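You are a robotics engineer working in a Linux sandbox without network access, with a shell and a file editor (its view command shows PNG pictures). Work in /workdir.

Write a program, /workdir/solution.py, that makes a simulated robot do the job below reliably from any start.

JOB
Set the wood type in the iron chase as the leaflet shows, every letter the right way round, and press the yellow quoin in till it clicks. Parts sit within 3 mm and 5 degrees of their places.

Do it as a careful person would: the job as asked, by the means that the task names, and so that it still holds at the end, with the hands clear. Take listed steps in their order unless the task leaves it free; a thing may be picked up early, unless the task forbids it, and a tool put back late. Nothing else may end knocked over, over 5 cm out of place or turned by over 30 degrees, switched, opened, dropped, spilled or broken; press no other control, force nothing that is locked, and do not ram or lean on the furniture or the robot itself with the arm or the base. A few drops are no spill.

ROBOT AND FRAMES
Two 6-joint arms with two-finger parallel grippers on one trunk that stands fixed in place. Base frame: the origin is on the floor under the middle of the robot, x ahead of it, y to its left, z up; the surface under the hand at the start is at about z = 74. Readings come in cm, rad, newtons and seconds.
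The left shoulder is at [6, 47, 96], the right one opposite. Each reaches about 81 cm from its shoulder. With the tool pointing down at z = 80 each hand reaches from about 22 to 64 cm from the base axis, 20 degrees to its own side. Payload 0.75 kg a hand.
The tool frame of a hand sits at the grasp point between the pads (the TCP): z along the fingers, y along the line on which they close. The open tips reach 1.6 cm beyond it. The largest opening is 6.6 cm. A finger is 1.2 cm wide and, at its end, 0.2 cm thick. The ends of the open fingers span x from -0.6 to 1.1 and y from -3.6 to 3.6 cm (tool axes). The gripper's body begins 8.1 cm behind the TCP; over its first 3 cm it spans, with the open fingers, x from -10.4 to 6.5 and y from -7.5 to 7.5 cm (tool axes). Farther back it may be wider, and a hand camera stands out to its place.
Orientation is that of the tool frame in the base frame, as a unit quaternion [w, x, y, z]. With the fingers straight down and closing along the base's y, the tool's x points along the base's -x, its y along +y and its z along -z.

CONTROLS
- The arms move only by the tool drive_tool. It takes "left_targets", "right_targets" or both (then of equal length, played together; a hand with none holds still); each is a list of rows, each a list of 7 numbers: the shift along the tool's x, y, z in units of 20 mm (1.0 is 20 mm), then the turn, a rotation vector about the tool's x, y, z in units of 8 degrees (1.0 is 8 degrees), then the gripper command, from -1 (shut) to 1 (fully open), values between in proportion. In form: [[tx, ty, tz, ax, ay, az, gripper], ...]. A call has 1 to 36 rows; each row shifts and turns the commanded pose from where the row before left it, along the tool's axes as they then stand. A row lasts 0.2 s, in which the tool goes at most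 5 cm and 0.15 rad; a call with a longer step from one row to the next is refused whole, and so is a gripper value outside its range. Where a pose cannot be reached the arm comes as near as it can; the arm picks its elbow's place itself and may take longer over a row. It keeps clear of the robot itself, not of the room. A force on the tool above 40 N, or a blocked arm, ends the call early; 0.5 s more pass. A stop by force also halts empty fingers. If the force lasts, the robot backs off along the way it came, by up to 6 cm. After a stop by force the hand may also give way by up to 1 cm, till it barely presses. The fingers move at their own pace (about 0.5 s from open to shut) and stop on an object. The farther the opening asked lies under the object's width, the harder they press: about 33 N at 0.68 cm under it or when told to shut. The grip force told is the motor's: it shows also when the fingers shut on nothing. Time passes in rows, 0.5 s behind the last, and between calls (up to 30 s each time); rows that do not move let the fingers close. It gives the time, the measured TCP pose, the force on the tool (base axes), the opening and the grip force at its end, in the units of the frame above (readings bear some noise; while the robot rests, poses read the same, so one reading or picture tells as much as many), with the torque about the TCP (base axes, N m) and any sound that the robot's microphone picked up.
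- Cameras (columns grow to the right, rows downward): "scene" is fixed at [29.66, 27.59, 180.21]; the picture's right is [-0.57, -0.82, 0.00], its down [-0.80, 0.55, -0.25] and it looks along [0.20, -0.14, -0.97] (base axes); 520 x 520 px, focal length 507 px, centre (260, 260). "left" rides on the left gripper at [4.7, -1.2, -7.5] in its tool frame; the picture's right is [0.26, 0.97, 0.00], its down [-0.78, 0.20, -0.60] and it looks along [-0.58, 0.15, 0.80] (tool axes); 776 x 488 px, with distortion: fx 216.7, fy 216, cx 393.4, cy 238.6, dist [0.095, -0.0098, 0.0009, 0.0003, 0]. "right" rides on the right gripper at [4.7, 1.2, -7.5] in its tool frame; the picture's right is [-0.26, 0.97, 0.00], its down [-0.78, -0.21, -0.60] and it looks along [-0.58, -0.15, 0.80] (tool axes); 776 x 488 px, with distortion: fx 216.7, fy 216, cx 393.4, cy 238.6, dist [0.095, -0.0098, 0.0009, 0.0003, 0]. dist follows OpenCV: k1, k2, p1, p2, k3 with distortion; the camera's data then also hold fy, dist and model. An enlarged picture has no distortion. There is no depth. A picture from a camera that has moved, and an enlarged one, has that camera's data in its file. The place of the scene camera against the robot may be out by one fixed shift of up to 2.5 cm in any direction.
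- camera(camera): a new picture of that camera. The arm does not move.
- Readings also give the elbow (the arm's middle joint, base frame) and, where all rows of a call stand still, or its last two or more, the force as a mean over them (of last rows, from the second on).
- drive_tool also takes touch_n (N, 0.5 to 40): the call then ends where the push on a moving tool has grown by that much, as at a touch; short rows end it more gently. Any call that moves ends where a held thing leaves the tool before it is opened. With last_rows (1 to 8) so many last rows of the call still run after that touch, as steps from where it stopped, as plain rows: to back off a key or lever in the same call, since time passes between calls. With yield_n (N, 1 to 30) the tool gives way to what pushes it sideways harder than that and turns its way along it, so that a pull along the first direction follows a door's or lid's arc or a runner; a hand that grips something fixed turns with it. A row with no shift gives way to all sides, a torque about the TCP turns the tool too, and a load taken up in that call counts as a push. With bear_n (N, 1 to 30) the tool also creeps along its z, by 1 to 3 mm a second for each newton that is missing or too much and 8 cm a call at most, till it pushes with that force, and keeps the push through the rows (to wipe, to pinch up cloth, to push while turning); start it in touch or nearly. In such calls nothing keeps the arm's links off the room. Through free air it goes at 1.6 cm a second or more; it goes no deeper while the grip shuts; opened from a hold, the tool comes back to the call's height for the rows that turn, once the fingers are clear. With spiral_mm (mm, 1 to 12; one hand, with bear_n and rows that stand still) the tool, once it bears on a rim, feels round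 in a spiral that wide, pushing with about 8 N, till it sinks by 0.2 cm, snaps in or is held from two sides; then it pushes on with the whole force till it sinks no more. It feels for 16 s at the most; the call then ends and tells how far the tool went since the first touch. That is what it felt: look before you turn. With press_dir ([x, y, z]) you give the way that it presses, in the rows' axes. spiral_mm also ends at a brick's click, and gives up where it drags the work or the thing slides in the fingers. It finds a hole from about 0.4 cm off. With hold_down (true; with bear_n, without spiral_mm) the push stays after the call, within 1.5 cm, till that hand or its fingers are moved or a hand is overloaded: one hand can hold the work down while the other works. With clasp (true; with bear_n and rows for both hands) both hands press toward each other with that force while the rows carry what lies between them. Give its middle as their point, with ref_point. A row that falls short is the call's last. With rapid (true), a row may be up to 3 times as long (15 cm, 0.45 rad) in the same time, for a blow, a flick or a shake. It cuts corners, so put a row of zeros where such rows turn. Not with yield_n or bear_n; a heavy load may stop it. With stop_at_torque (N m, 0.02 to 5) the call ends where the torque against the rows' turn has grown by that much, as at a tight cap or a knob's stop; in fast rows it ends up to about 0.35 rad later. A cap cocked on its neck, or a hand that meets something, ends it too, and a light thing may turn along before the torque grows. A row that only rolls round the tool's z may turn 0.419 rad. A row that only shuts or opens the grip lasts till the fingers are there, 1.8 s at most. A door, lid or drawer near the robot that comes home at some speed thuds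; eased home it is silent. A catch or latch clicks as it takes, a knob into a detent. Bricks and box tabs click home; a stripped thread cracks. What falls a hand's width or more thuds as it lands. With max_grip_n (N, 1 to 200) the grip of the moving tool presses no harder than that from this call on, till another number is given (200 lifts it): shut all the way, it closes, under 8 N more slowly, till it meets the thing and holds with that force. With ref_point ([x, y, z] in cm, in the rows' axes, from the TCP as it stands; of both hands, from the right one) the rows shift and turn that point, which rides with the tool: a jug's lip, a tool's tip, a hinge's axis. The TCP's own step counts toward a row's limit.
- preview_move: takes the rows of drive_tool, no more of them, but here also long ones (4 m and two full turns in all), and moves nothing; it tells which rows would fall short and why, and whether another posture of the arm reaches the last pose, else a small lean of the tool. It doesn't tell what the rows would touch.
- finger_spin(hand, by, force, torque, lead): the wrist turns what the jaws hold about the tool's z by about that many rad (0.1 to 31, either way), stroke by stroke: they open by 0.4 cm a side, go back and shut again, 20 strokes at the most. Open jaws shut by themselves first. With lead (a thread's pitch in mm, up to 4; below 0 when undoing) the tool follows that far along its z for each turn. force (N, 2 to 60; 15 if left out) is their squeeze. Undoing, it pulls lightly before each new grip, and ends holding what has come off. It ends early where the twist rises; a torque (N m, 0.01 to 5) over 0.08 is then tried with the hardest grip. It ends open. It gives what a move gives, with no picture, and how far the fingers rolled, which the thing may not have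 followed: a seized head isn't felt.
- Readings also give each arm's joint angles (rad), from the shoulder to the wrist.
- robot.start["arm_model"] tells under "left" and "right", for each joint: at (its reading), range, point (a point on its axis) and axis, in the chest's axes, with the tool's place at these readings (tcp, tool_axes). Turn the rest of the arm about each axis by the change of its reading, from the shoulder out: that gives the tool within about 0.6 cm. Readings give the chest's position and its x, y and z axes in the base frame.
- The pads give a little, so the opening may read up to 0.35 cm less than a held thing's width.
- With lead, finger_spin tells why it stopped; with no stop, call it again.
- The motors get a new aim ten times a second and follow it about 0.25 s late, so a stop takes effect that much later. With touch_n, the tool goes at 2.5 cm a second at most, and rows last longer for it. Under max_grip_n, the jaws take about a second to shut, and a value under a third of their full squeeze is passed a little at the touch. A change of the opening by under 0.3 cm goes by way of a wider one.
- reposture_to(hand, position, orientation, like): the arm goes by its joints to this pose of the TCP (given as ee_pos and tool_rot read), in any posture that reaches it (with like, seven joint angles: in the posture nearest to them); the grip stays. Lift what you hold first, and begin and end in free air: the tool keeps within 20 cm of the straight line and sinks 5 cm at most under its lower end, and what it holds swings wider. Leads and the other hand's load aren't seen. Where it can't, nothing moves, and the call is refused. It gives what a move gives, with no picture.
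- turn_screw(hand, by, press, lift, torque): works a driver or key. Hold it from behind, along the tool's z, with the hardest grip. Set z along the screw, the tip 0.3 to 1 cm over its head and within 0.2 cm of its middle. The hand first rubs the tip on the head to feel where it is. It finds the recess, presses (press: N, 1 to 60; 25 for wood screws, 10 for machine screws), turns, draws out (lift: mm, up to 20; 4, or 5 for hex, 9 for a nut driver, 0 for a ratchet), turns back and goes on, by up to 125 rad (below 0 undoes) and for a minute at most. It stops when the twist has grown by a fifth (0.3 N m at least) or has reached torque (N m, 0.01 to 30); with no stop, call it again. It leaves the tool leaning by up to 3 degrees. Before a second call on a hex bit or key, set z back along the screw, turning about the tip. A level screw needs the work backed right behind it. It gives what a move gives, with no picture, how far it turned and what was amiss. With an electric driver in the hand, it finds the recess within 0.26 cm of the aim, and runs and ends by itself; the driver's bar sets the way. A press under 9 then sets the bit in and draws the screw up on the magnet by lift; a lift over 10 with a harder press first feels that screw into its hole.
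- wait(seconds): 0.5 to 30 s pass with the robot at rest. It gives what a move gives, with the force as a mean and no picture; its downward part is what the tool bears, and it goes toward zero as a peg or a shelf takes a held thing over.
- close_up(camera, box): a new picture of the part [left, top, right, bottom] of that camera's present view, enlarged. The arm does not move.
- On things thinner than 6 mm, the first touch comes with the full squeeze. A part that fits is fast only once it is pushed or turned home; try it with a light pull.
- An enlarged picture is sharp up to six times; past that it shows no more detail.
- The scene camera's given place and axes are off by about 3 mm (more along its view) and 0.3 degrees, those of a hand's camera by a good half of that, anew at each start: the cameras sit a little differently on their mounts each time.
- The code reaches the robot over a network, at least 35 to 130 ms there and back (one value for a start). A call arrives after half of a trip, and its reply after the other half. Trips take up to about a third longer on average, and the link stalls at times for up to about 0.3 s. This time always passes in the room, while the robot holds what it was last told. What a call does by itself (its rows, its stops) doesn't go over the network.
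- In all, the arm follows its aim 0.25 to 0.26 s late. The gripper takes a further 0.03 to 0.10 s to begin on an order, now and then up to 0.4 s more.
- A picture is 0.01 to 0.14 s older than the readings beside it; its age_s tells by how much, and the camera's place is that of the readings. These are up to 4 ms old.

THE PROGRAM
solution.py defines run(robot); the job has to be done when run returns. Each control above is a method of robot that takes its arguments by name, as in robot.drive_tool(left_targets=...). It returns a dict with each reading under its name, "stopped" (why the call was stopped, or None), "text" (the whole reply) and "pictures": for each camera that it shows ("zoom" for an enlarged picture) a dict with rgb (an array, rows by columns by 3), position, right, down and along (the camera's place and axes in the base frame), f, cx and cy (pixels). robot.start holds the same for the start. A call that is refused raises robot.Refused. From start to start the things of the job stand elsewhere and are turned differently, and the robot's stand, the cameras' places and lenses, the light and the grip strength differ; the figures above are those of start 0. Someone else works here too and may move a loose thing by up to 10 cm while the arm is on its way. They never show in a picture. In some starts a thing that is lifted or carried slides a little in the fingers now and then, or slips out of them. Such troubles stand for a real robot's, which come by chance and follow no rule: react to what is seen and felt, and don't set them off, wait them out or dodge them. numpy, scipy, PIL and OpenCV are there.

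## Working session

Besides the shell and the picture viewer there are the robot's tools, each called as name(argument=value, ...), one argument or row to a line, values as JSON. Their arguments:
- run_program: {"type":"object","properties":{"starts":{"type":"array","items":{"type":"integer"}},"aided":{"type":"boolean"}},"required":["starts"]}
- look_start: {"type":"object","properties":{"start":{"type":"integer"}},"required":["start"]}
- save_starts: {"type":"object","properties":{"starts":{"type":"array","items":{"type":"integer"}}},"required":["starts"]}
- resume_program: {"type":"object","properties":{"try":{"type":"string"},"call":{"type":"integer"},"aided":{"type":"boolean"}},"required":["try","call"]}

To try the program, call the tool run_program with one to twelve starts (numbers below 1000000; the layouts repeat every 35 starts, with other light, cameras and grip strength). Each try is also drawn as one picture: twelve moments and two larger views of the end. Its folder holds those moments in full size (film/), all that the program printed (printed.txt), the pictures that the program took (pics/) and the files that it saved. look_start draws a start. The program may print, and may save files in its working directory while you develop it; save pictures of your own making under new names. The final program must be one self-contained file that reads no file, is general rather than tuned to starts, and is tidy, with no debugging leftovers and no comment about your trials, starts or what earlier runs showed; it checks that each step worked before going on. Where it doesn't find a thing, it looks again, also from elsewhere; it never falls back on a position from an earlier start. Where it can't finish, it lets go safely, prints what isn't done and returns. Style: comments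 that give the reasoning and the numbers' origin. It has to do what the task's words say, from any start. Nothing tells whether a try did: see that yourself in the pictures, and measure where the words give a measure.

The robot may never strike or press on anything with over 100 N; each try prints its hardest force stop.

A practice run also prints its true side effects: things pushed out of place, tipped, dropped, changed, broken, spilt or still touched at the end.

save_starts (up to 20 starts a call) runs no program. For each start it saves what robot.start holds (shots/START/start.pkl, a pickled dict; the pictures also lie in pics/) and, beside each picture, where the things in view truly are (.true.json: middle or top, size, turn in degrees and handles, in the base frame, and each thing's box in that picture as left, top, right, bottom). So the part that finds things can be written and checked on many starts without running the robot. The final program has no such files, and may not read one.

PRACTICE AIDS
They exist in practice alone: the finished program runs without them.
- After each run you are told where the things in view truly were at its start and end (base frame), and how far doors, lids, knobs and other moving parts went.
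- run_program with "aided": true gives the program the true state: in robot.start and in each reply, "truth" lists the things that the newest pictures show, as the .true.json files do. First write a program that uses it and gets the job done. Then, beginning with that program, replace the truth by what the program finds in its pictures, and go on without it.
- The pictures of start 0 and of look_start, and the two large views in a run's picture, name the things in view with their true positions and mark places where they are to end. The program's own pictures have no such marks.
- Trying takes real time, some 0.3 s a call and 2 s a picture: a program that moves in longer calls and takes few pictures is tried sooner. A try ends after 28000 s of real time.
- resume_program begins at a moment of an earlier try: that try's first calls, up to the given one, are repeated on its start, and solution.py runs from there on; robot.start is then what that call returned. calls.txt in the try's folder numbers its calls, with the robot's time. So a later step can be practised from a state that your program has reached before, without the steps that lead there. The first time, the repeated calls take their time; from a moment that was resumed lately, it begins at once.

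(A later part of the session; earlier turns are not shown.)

View /tmp/a.png

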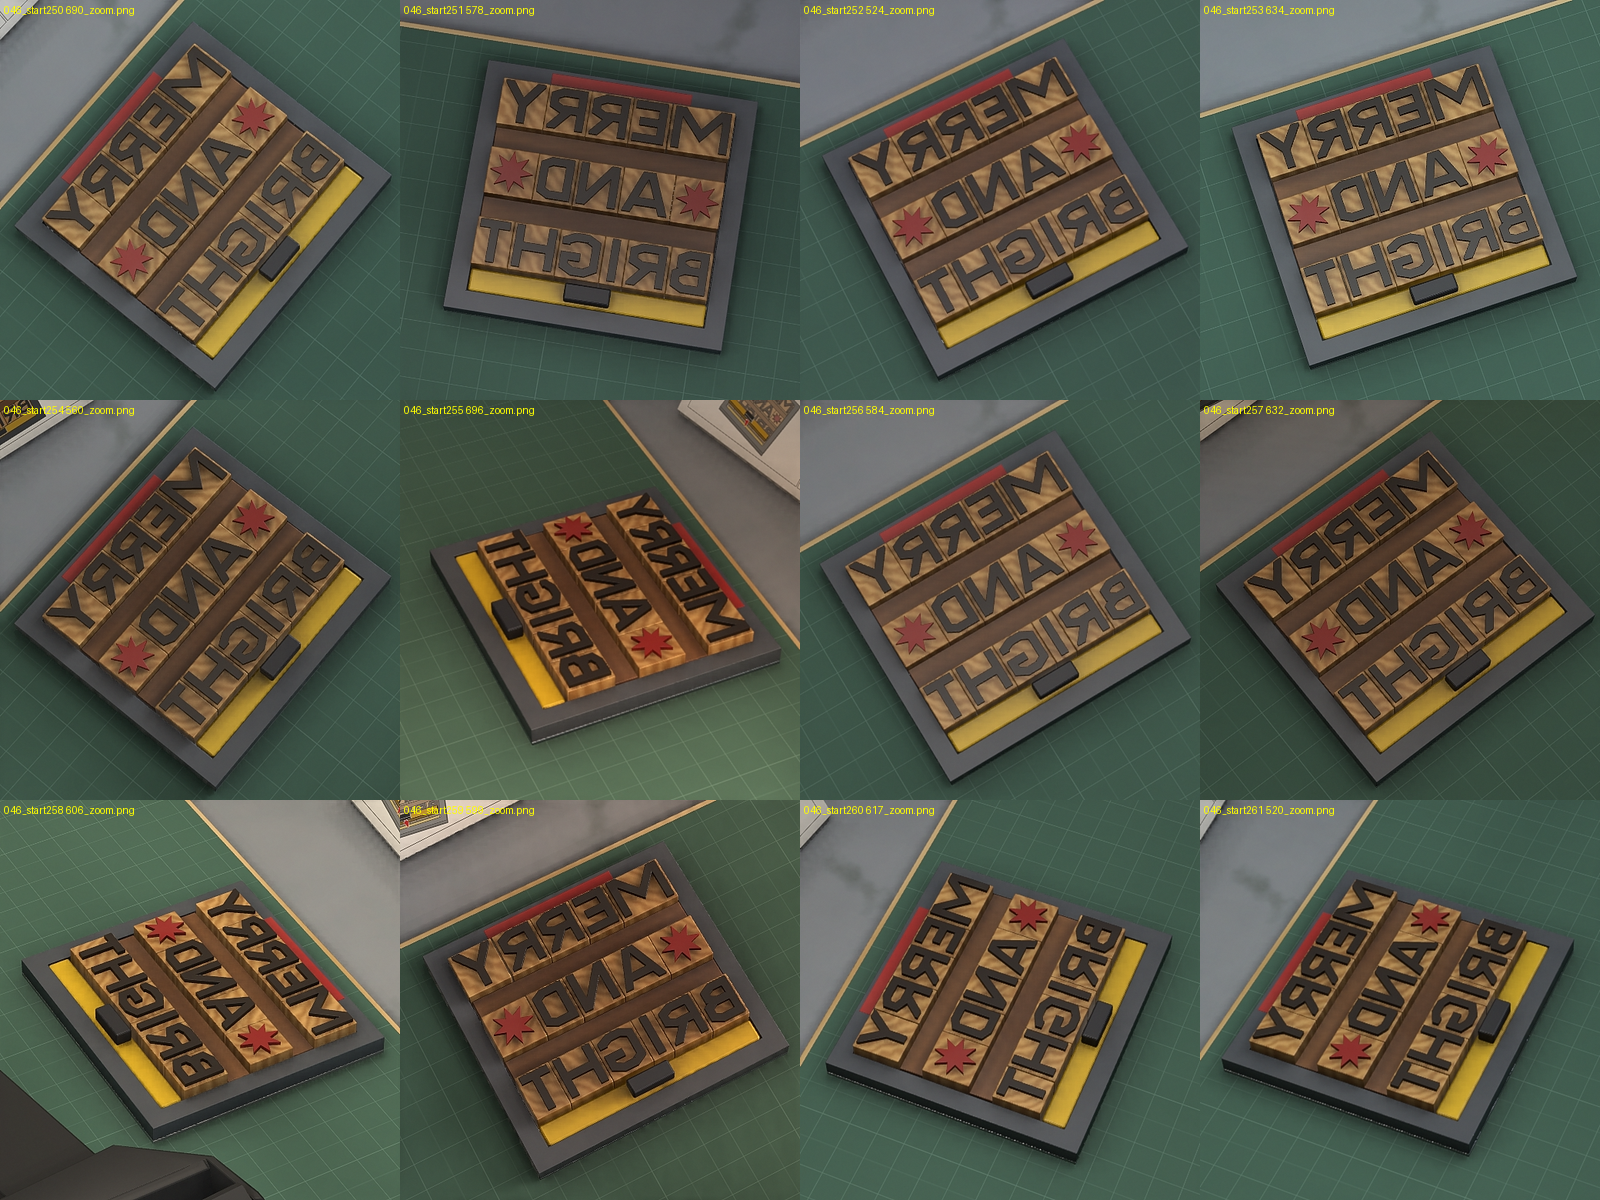

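```bash
cd /workdir; sed -n 1,520p solution.py
```

```text
"""Sets the wood type in the iron chase and locks it with the quoin.

The leaflet's order is: the first row against the wall with the red bar, a strip, the second
row, a strip, the third row, and the quoin, which is pressed in till it clicks.

The parts have 2 mm to spare in the chase, while the fingertips may lie a centimetre from where
they are read. So everything is measured against the bench itself: a model of the mat, the chase
and the parts is drawn into each picture and fitted to it. The scene camera tells roughly what
lies where. A hand's camera checks each grasp, each load and each part that has been set, and
every one of its pictures also refines that arm's calibration. The rest is left to touch: a part
comes down clear of its neighbours and is then laid against them.

Lengths are in cm, angles in rad unless multiplied by DEG, and forces in N.
"""
import itertools

import cv2
import numpy as np
from scipy.spatial.transform import Rotation

# ======================================================================================
# Geometry. Poses are 4 x 4 matrices; most helpers also take stacks of them.
# ======================================================================================

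EX, EY, EZ = np.eye(3)
DEG = np.pi / 180
SIGNS = np.array(list(itertools.product((-1, 1), repeat=3)))


def rot(vector):
    vector = np.array(vector, float)
    return Rotation.from_rotvec(vector.reshape(-1, 3)).as_matrix().reshape(vector.shape + (3,))


def rotvec(R):
    return Rotation.from_matrix(R.reshape(-1, 3, 3)).as_rotvec().reshape(R.shape[:-1])


def length(v):
    return np.linalg.norm(v, axis=-1)


def unit(v):
    return v / np.maximum(length(v), 1e-9)[..., None]


def pose(p=(0, 0, 0), R=np.eye(3)):
    T = np.zeros(np.broadcast_shapes(np.shape(p)[:-1], R.shape[:-2]) + (4, 4))
    T[..., :3, :3], T[..., :3, 3], T[..., 3, 3] = R, p, 1
    return T


def inv(T):
    R = T[..., :3, :3].swapaxes(-1, -2)
    return pose(-(R @ T[..., :3, 3:])[..., 0], R)


def apply(T, points):
    points = np.asarray(points)
    if T.ndim == 2:
        return points @ T[:3, :3].T + T[:3, 3]
    return points @ T[..., :3, :3].swapaxes(-1, -2) + T[..., None, :3, 3]


def shifted(T, shift):
    return pose(T[..., :3, 3] + shift, T[..., :3, :3])


def turned(T, turn, about):
    return pose(about, rot(turn)) @ shifted(T, -np.asarray(about, float))


def moved(T, step):
    """T after a shift step[:3] and a turn step[3:] about its own origin, in world axes."""
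    return pose(T[:3, 3] + step[:3], rot(step[3:]) @ T[:3, :3])


def offset(T, T0):
    """The step that takes T0 to T."""
    return np.r_[T[:3, 3] - T0[:3, 3], rotvec(T[:3, :3] @ T0[:3, :3].T)]


def turn_between(a, b):
    """The rotation vector that takes the direction a to b."""
    axis = np.cross(a, b)
    return unit(axis) * np.arctan2(length(axis), np.dot(a, b))


def box_distance(points, half):
    """Signed distance of points from a box about the origin."""
    d = np.abs(points) - half
    return length(np.maximum(d, 0)) + np.minimum(d.max(-1), 0)


# ======================================================================================
# The things of the job. The world frame has its origin on the mat where the middle of the
# chase lies at first, x toward the red bar and z up. Sizes (cm) were measured in pictures.
# ======================================================================================

UNKNOWN, TABLE, MAT, RIM, IRON, IRON_SIDE, BED, RED, YELLOW, WOOD, INK, BROWN, HAND = range(13)
PALETTE = np.array([
    (100, 100, 100), (115, 115, 115), (62, 95, 72), (195, 155, 105), (88, 88, 90), (35, 35, 36),
    (165, 165, 165), (165, 60, 60), (210, 170, 65), (175, 125, 72), (66, 62, 60), (125, 84, 60),
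    (30, 30, 30)])

MAT_HEIGHT = 74.9                       # above the floor: the table and a board of 0.9
TABLE_Z, BED_Z, WALL_Z = -0.9, 0.3, 1.5
BOARD = (-20.5, 11.5, -32.0, 32.0)      # x from, x to, y from, y to
INNER_X, INNER_Y, WALL = 7.7, 8.3, 1.38  # half sizes of the chase's opening; its wall's width
BLOCK_DEPTH, BLOCK_HEIGHT, RELIEF = 3.4, 2.3, 0.3
STRIP = (1.7, 16.4, 1.15)
QUOIN, KNOB = (1.6, 16.4, 1.1), (1.1, 3.2, 1.1)
BEVEL = 0.02                            # rounded edges make a block look this much smaller
QUOIN_X = -6.85                         # the middle of the yellow band

# The leaflet's rows as the robot sees them, from the far wall on and from left to right.
ROWS = ("YRREM", "*DNA*", "THGIRB")

# For each block: its width, then the outline of its (mirrored) letter and of the holes in
# it, as pairs of right and up in 0.1 mm.
LETTERS = {
    "A": (3.6, "-158 -149 -99 -149 -79 -96 79 -96 99 -149 158 -149 43 149 -43 149", "-56 -41 0 104 56 -41"),
    "B": (2.9, "123 -149 123 149 -17 149 -93 110 -93 15 -120 -6 -120 -110 -46 -149",
          "66 39 -5 39 -36 63 -10 93 66 93", "66 -92 -29 -92 -64 -76 -64 -46 -38 -18 66 -18"),
    "D": (2.8, "117 -149 117 149 -39 149 -117 108 -117 -108 -39 -149",
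          "61 -93 -33 -93 -61 -69 -61 69 -33 93 61 93"),
    "E": (2.7, "113 -149 113 149 -111 149 -111 93 56 93 56 28 -75 28 -75 -28 56 -28 56 -93 -111 -93 -111 -149"),
    "G": (3.1, "-131 66 -78 66 -32 93 31 93 76 66 76 -62 30 -92 -25 -92 -71 -71 -71 -47 3 -47 3 10 -131 10 "
               "-131 -103 -43 -149 43 -149 131 -100 131 100 43 149 -43 149 -131 108"),
    "H": (3.25, "-139 -149 -84 -149 -84 -29 84 -29 84 -149 139 -149 139 149 84 149 84 29 -84 29 -84 149 -139 149"),
    "I": (1.6, "-28 -149 28 -149 28 149 -28 149"),
    "M": (4.4, "-198 -149 -141 -149 -141 78 0 -82 141 78 141 -149 198 -149 198 149 122 149 0 5 -122 149 -198 149"),
    "N": (3.2, "-139 -149 -75 -149 81 55 81 -149 139 -149 139 149 75 149 -81 -55 -81 149 -139 149"),
    "R": (3.0, "127 -149 127 149 -48 149 -125 109 -123 5 -45 -33 -136 -149 -69 -149 31 -33 72 -33 72 -149",
          "72 24 -35 24 -71 42 -71 74 -38 93 72 93"),
    "T": (2.55, "-27 -149 27 -149 27 92 105 92 105 149 -105 149 -105 92 -27 92"),
    "Y": (3.3, "-28 -149 28 -149 28 -17 146 149 84 149 0 29 -84 149 -146 149 -28 -17"),
    "*": (3.4, "149 0 66 27 105 105 27 66 0 149 -27 66 -105 105 -66 27 -149 0 -66 -27 -105 -105 -27 -66 "
               "0 -149 27 -66 105 -105 66 -27"),
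}
# How many turns about the vertical leave a part looking the same.
FOLD = {"H": 2, "I": 2, "N": 2, "*": 4, "strip": 2, "quoin": 2}


def rect(x0, x1, y0, y1):
    return [(x0, y0), (x1, y0), (x1, y1), (x0, y1)]


def centred(size):
    return rect(-size[0] / 2, size[0] / 2, -size[1] / 2, size[1] / 2)


def level(loops, z, colour):
    """One level face. An outline runs counter-clockwise and a hole clockwise."""
    return [([[(x, y, z) for x, y in loop] for loop in loops], colour)]


def prism(loops, z0, z1, colour, side=None):
    faces = level(loops, z1, colour) + level([loop[::-1] for loop in loops], z0, colour)
    for loop in loops:
        for a, b in zip(loop, loop[1:] + loop[:1]):
            faces.append(([[(*a, z0), (*b, z0), (*b, z1), (*a, z1)]], side or colour))
    return faces


class Shape:
    """Coloured flat faces, with points along their edges for finding them in a picture."""

    def __init__(self, faces, spacing=0.2):
        self.loops = [[np.array(loop, float) for loop in loops] for loops, _ in faces]
        self.colours = np.array([colour for _, colour in faces])
        outlines = [loops[0] for loops in self.loops]
        self.normals = unit(np.array([np.cross(v, np.roll(v, -1, 0)).sum(0) for v in outlines]))
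        self.anchors = np.array([v[0] for v in outlines])
        low, high = np.vstack(outlines).min(0), np.vstack(outlines).max(0)
        self.corners = (low + high + SIGNS * (high - low)) / 2
        edges = []
        for face, loops in enumerate(self.loops):
            for loop in loops:
                for a, b in zip(loop, np.roll(loop, -1, 0)):
                    n = max(1, round(length(b - a) / spacing))
                    edges += [(*(a + (b - a) * (k + 0.5) / n), *unit(b - a), face) for k in range(n)]
        edges = np.array(edges)
        self.points, self.directions = edges[:, :3], edges[:, 3:6]
        self.faces = edges[:, 6].astype(int)


class Body:
    def __init__(self, shape, T):
        self.shape, self.T = shape, T


class Kind:
    """One sort of part. Its frame is in the middle of its box, with the axes of the world
    when it lies at its place. boxes holds the middle and half size of each solid piece."""

    def __init__(self, name):
        self.name, self.fold = name, FOLD.get(name, 1)
        self.long = name not in LETTERS
        self.marks = []
        if self.long:
            size, self.colour = (STRIP, BROWN) if name == "strip" else (QUOIN, YELLOW)
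        else:
            width, *outlines = LETTERS[name]
            size, self.colour = (BLOCK_DEPTH, width, BLOCK_HEIGHT - RELIEF), WOOD
            pairs = [np.array(text.split(), float).reshape(-1, 2) / 100 for text in outlines]
            self.marks, rise = [[(up, -right) for right, up in loop] for loop in pairs], RELIEF
        if name == "quoin":
            self.marks, rise = [centred(KNOB)], KNOB[2]
        self.half = np.array(size) / 2
        top = self.half[2]
        faces = prism([centred(2 * (self.half - BEVEL * (not self.long)))], -top, top, self.colour)
        self.boxes = [(np.zeros(3), self.half)]
        if self.marks:
            faces += prism(self.marks, top, top + rise, RED if name == "*" else INK)
            self.boxes.append((EZ * (top + rise / 2), np.r_[np.abs(self.marks[0]).max(0), rise / 2]))
        self.shape = Shape(faces)
        self.corners = np.vstack([middle + SIGNS * half for middle, half in self.boxes])
        # A bare strip is also the same upside down.
        self.likes = [rot(EZ * 2 * np.pi * k / self.fold) for k in range(self.fold)]
        if name == "strip":
            self.likes += [R @ rot(EY * np.pi) for R in self.likes]

    def bottom(self, T):
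        return apply(T, self.corners)[..., 2].min(-1)

    def top(self, T):
        return apply(T, self.corners)[..., 2].max(-1)


KINDS = {name: Kind(name) for name in (*LETTERS, "strip", "quoin")}
BLOCKS = [KINDS[name] for name in LETTERS]


class Place:
    """Where a part belongs. step is the leaflet's order of rows, strips and quoin."""

    def __init__(self, name, x, y, step):
        self.kind, self.step = KINDS[name], step
        self.in_chase = pose((x, y, BED_Z + self.kind.half[2]))

    @property
    def T(self):
        return CHASE.T @ self.in_chase


def lay_out_places():
    places, x = [], INNER_X
    for number, row in enumerate(ROWS):
        if number:
            places.append(Place("strip", x - STRIP[0] / 2, 0, 2 * number - 1))
            x -= STRIP[0]
        y = STRIP[1] / 2
        for letter in row:
            width = LETTERS[letter][0]
            places.append(Place(letter, x - BLOCK_DEPTH / 2, y - width / 2, 2 * number))
            y -= width
        x -= BLOCK_DEPTH
    return places + [Place("quoin", QUOIN_X, 0, 5)]


OPENING, CHASE_OUTLINE = centred((2 * INNER_X, 2 * INNER_Y)), centred((2 * (INNER_X + WALL), 2 * (INNER_Y + WALL)))

# The table and the mat on its board stay where they are. The chase lies loose on the mat.
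BENCH = Body(Shape(level([rect(-60, 60, -90, 90)], TABLE_Z, TABLE)
                   + prism([rect(*BOARD)], TABLE_Z, -0.02, RIM)
                   + level([rect(*np.add(BOARD, (0.38, -0.38, 0.36, -0.36)))], 0, MAT), spacing=0.4), pose())
CHASE = Body(Shape(prism([CHASE_OUTLINE, OPENING[::-1]], 0, WALL_Z - 0.03, IRON, IRON_SIDE)
                   + level([OPENING], BED_Z, BED)
                   + level([rect(8.0, 8.8, -5.0, 5.0)], WALL_Z - 0.02, RED)
                   + level([rect(-7.44, -6.26, -7.87, 7.87)], BED_Z + 0.02, YELLOW), spacing=0.3), pose())

# A finger in the tool's frame, with the inner side of its tip at y = 0. Each cross-section
# holds z, x from, x to, inner y and outer y.
FINGER = ((1.68, -0.1, 0.94, 0.0, 0.15), (-3.15, -1.78, 1.94, 0.46, 2.17), (-4.6, -2.6, 2.6, 0.47, 2.45),
          (-5.4, -2.8, 2.85, 0.48, 2.5), (-8.1, -2.1, 2.1, 0.5, 2.55))
TIP, TIP_HALF = np.array([0.42, 0, 1.68]), 0.52      # between the fingers' ends; half their width


def finger_rings(side):
    return np.array([[(x, side * y, z) for x, y in rect(*extent)[::side]] for z, *extent in FINGER])


def build_finger(side):
    rings = finger_rings(side)
    faces = [[rings[0]]]
    for u, v in zip(rings, rings[1:]):
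        faces += [[[u[i], u[i - 1], v[i - 1], v[i]]] for i in range(4)]
    shape = Shape([(loops, HAND) for loops in faces], spacing=0.07)
    # Only the ends are known well enough to be sought in a picture.
    end = shape.points[:, 2] > -1.2
    shape.points, shape.directions, shape.faces = shape.points[end], shape.directions[end], shape.faces[end]
    return shape


FINGER_SHAPES = {side: build_finger(side) for side in (1, -1)}


def fingers(tool, gap):
    return [Body(shape, tool @ pose(EY * side * gap / 2)) for side, shape in FINGER_SHAPES.items()]


def hand_outline():
    """Points on the fingers' edges and on the rail, camera and bracket behind them, and for each
    point which way it goes as the fingers open."""
    points, sides = [], []
    for z in TIP[2] - np.array([0, 0.35, 0.7, 1.1, 1.6, 2.2, 3.0, 3.9, 4.8, 6.3, 7.1, 8.4]):
        x0, x1, inner, outer = (np.interp(-z, -np.array(FINGER)[:, 0], column) for column in np.array(FINGER).T[1:])
        for side in (1, -1):
            points += [(x, side * y, z) for x, y in rect(x0, x1, inner, outer) + [((x0 + x1) / 2, outer)]]
            sides += [side] * 5
    points += [(x, y, -8.1) for x in (-1.9, 1.9) for y in np.linspace(-7.5, 7.5, 9)]
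    points += [(x, y, z) for x, z in ((4.7, -7.2), (6.5, -8.2), (6.5, -9.6), (-6.0, -9.4), (-8.1, -9.5),
                                      (-10.2, -9.75), (-11.4, -12.4)) for y in (-2.5, 0, 2.5)]
    return np.array(points), np.outer(sides + [0] * (len(points) - len(sides)), EY / 2)


HAND_OUTLINE = hand_outline()


def hand_points(gap):
    return HAND_OUTLINE[0] + np.multiply.outer(gap, HAND_OUTLINE[1])


class Leaflet:
    """The leaflet stands on the table and leans back. T is the middle of its lower edge."""
    WIDTH, SLOPE = 42.0, 0.4

    def __init__(self, T):
        self.T = T

    def depth(self, points):
        """How far points lie behind its face; beside it, less the farther off they are."""
        x, y, z = np.moveaxis(apply(inv(self.T), points), -1, 0)
        return x - self.SLOPE * z - 3 * np.maximum(np.abs(y) - self.WIDTH / 2 - 1.0, 0)


def grid_points():
    """Points on the mat's printed lines, between the crossings, and the lines' directions."""
    cells = [(i, j) for i in range(-10, 5) for j in range(-15, 16)]
    points = np.array([(i + 0.5, j, 0) for i, j in cells] + [(i + 1, j - 0.5, 0) for i, j in cells])
    return points * 2.003 + 0.515 * EY, np.repeat([EX, EY], len(cells), 0)


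PLACES, GRID = lay_out_places(), grid_points()


def beyond_opening(points):
    """How far points lie outside the chase's opening, seen from above."""
    local = (np.asarray(points)[..., :2] - CHASE.T[:2, 3]) @ CHASE.T[:2, :2]
    return (np.abs(local) - (INNER_X, INNER_Y)).max(-1)


def ground(x, y, margin=0.0):
    """The height of the bare bench and chase; raised areas count as wider by margin."""
    beyond = beyond_opening((x, y))
    if beyond < WALL + margin:
        return BED_Z if beyond < -margin else WALL_Z
    on_board = BOARD[0] - margin < x < BOARD[1] + margin and abs(y) < BOARD[3] + margin
    return 0.0 if on_board else TABLE_Z


# ======================================================================================
# Vision. The known shapes are drawn as a camera should see them, the drawn edges are
# sought in the real picture, and the poses are changed till the two agree.
# ======================================================================================

def chroma(rgb):
    """Red against green, green against blue, and a little brightness, all as logarithms:
    shade and a colour cast then add the same amount to both sides of an edge."""
    logs = np.log(np.asarray(rgb, np.float32) + 10)
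    return logs @ np.array([[1, 0, 0], [-1, 1, 0.2], [0, -1, 0]], np.float32)


HUES = chroma(PALETTE)


class View:
    """A picture without distortion, and the pose T of its camera."""

    def __init__(self, rgb, f, centre, T):
        self.rgb, self.f, self.centre, self.T = rgb.astype(np.float32), f, np.array(centre), T
        self.height, self.width = rgb.shape[:2]
        self.hue = chroma(cv2.GaussianBlur(self.rgb, (0, 0), 0.7))

    @classmethod
    def of(cls, picture):
        U, _, V = np.linalg.svd(np.stack([picture[k] for k in ("right", "down", "along")], 1))
        centre = (picture["cx"] - 0.5, picture["cy"] - 0.5)
        return cls(picture["rgb"], picture["f"], centre, pose(picture["position"], U @ V))

    def pixels(self, points):
        local = apply(inv(self.T), points)
        return self.f * local[..., :2] / np.maximum(local[..., 2:], 1e-3) + self.centre

    def shows(self, points, margin=3):
        uv = self.pixels(points)
        return (uv > margin).all(-1) & (uv < (self.width - 1 - margin, self.height - 1 - margin)).all(-1)

    def scale(self, point):
        """Pixels for each cm at a point."""
        return self.f / max(apply(inv(self.T), point)[2], 1.0)

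    def window(self, point, scale, size):
        """A square picture, size cm wide, as if the camera looked straight at a point."""
        local = apply(inv(self.T), point)
        R, f, n = rot(turn_between(EZ, local)), scale * length(local), round(size * scale)
        rays = np.dstack([*np.meshgrid(*[(np.arange(n) - (n - 1) / 2) / f] * 2), np.ones((n, n))]) @ R.T
        rgb = cv2.GaussianBlur(self.rgb, (0, 0), max(0.35 * self.scale(point) / scale, 0.1))
        rgb = sample(rgb, self.f * rays[..., :2] / np.maximum(rays[..., 2:], 1e-3) + self.centre)
        return View(rgb, f, [(n - 1) / 2] * 2, self.T @ pose(R=R))

    def ground_map(self, image, z, step):
        """An image of this view, laid flat on the height z: rows go with x, columns with y."""
        xs, ys = np.arange(AREA[0], AREA[1], step), np.arange(AREA[2], AREA[3], step)
        points = np.dstack([*np.meshgrid(xs, ys, indexing="ij"), np.full((len(xs), len(ys)), z)])
        return np.where(self.shows(points, 0), sample(image, self.pixels(points)), 0), points


def sample(image, uv):
    return cv2.remap(image, uv.astype(np.float32), None, cv2.INTER_LINEAR, borderMode=cv2.BORDER_REPLICATE)


def clip_loop(loop, planes):
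    for plane in planes:
        side = loop @ plane
        if (side < 0).any():
            kept = []
            for i in range(len(loop)):
                if (side[i - 1] < 0) != (side[i] < 0):
                    kept.append(loop[i - 1] + (loop[i] - loop[i - 1]) * side[i - 1] / (side[i - 1] - side[i]))
                if side[i] >= 0:
                    kept.append(loop[i])
            loop = np.array(kept).reshape(-1, 3)
    return loop


def fill(image, loops, value):
    cv2.fillPoly(image, [np.round(loop * 16).astype(np.int32) for loop in loops], value, shift=4)


class Drawing:
    """For each pixel of a view: which body should show, in which colour, and one over its depth."""

    def __init__(self, view, bodies):
        w, h, f, (cx, cy) = view.width, view.height, view.f, view.centre
        self.bodies = list(bodies)
        self.owner, self.colour = np.full((h, w), -1, np.int8), np.full((h, w), UNKNOWN, np.int8)
        self.near = np.full((h, w), 1e-6, np.float32)
        planes = np.array([(f, 0, cx + 2), (-f, 0, w + 2 - cx), (0, f, cy + 2), (0, -f, h + 2 - cy)])
        xs, ys = np.float32((np.arange(w) - cx) / f), np.float32((np.arange(h) - cy) / f)
        to_camera = inv(view.T)
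        for number, body in enumerate(self.bodies):
            shape, T = body.shape, to_camera @ body.T
            outside = apply(T, shape.corners) @ planes.T < 0
            if outside.all(0).any():
                continue
            normals = shape.normals @ T[:3, :3].T
            distances = (normals * apply(T, shape.anchors)).sum(1)
            for i in np.nonzero(distances < -1e-6)[0]:
                loops = [clip_loop(apply(T, loop), planes[outside.any(0)]) for loop in shape.loops[i]]
                loops = [f * v[:, :2] / np.maximum(v[:, 2:], 1e-6) + (cx, cy) for v in loops if len(v) > 2]
                if not loops:
                    continue
                x0, y0 = np.maximum(loops[0].min(0), 0).astype(int)
                x1, y1 = np.minimum(loops[0].max(0) + 2, (w, h)).astype(int)
                if x1 <= x0 or y1 <= y0:
                    continue
                mask, box = np.zeros((y1 - y0, x1 - x0), np.uint8), np.s_[y0:y1, x0:x1]
                fill(mask, [loop - (x0, y0) for loop in loops], 1)
                a, b, c = np.float32(normals[i] / distances[i])
                near = a * xs[x0:x1] + (b * ys[y0:y1, None] + c)
                mask = (mask > 0) & (near > self.near[box])
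                np.copyto(self.near[box], near, where=mask)
                np.copyto(self.owner[box], number, where=mask)
                np.copyto(self.colour[box], int(shape.colours[i]), where=mask)

    def at(self, uv):
        """Owner, colour and depth at these pixels."""
        h, w = self.owner.shape
        x, y = np.clip(np.round(uv).astype(int), 0, (w - 1, h - 1)).T
        return self.owner[y, x], self.colour[y, x], 1 / self.near[y, x]


class Edges:
    """Points of a body, the normals of their edges in the picture, and where they were seen."""

    def __init__(self, body, points, normals, seen, found):
        self.body, self.points, self.normals, self.seen, self.found = body, points, normals, seen, found

    def misfit(self, view):
        """Distances in pixels, and how they change as the body and as the camera moves."""
        world = apply(self.body.T, self.points)
        local = apply(inv(view.T), world)
        xy = local[:, :2] / local[:, 2:]
        error = ((view.f * xy + view.centre - self.seen) * self.normals).sum(1)
        slope = view.f / local[:, 2:] * np.c_[self.normals, -(self.normals * xy).sum(1)] @ view.T[:3, :3].T
        return (error, np.c_[slope, np.cross(world - self.body.T[:3, 3], slope)],
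                -np.c_[slope, np.cross(world - view.T[:3, 3], slope)])

    def matches(self, view):
        """Which points were seen where they belong: within 0.6 mm, or 1.2 pixels if that is more."""
        error, slope, _ = self.misfit(view)
        return self.found & (np.abs(error) < np.maximum(1.2, 0.06 * length(slope[:, :3])))


def project_edges(view, points, directions):
    uv = view.pixels(points)
    along = unit(view.pixels(points + 0.01 * directions) - uv)
    return uv, np.c_[-along[:, 1], along[:, 0]], apply(inv(view.T), points)[:, 2]


def profiles(image, uv, normals, steps):
    """The picture across each edge, as a mean over three lines against its grain."""
    across = uv[:, None] + steps[:, None] * normals[:, None]
    along = 1.2 * np.c_[-normals[:, 1], normals[:, 0]][:, None]
    return (sample(image, across - along) + sample(image, across) + sample(image, across + along)) / 3


def summit(values, best):
```

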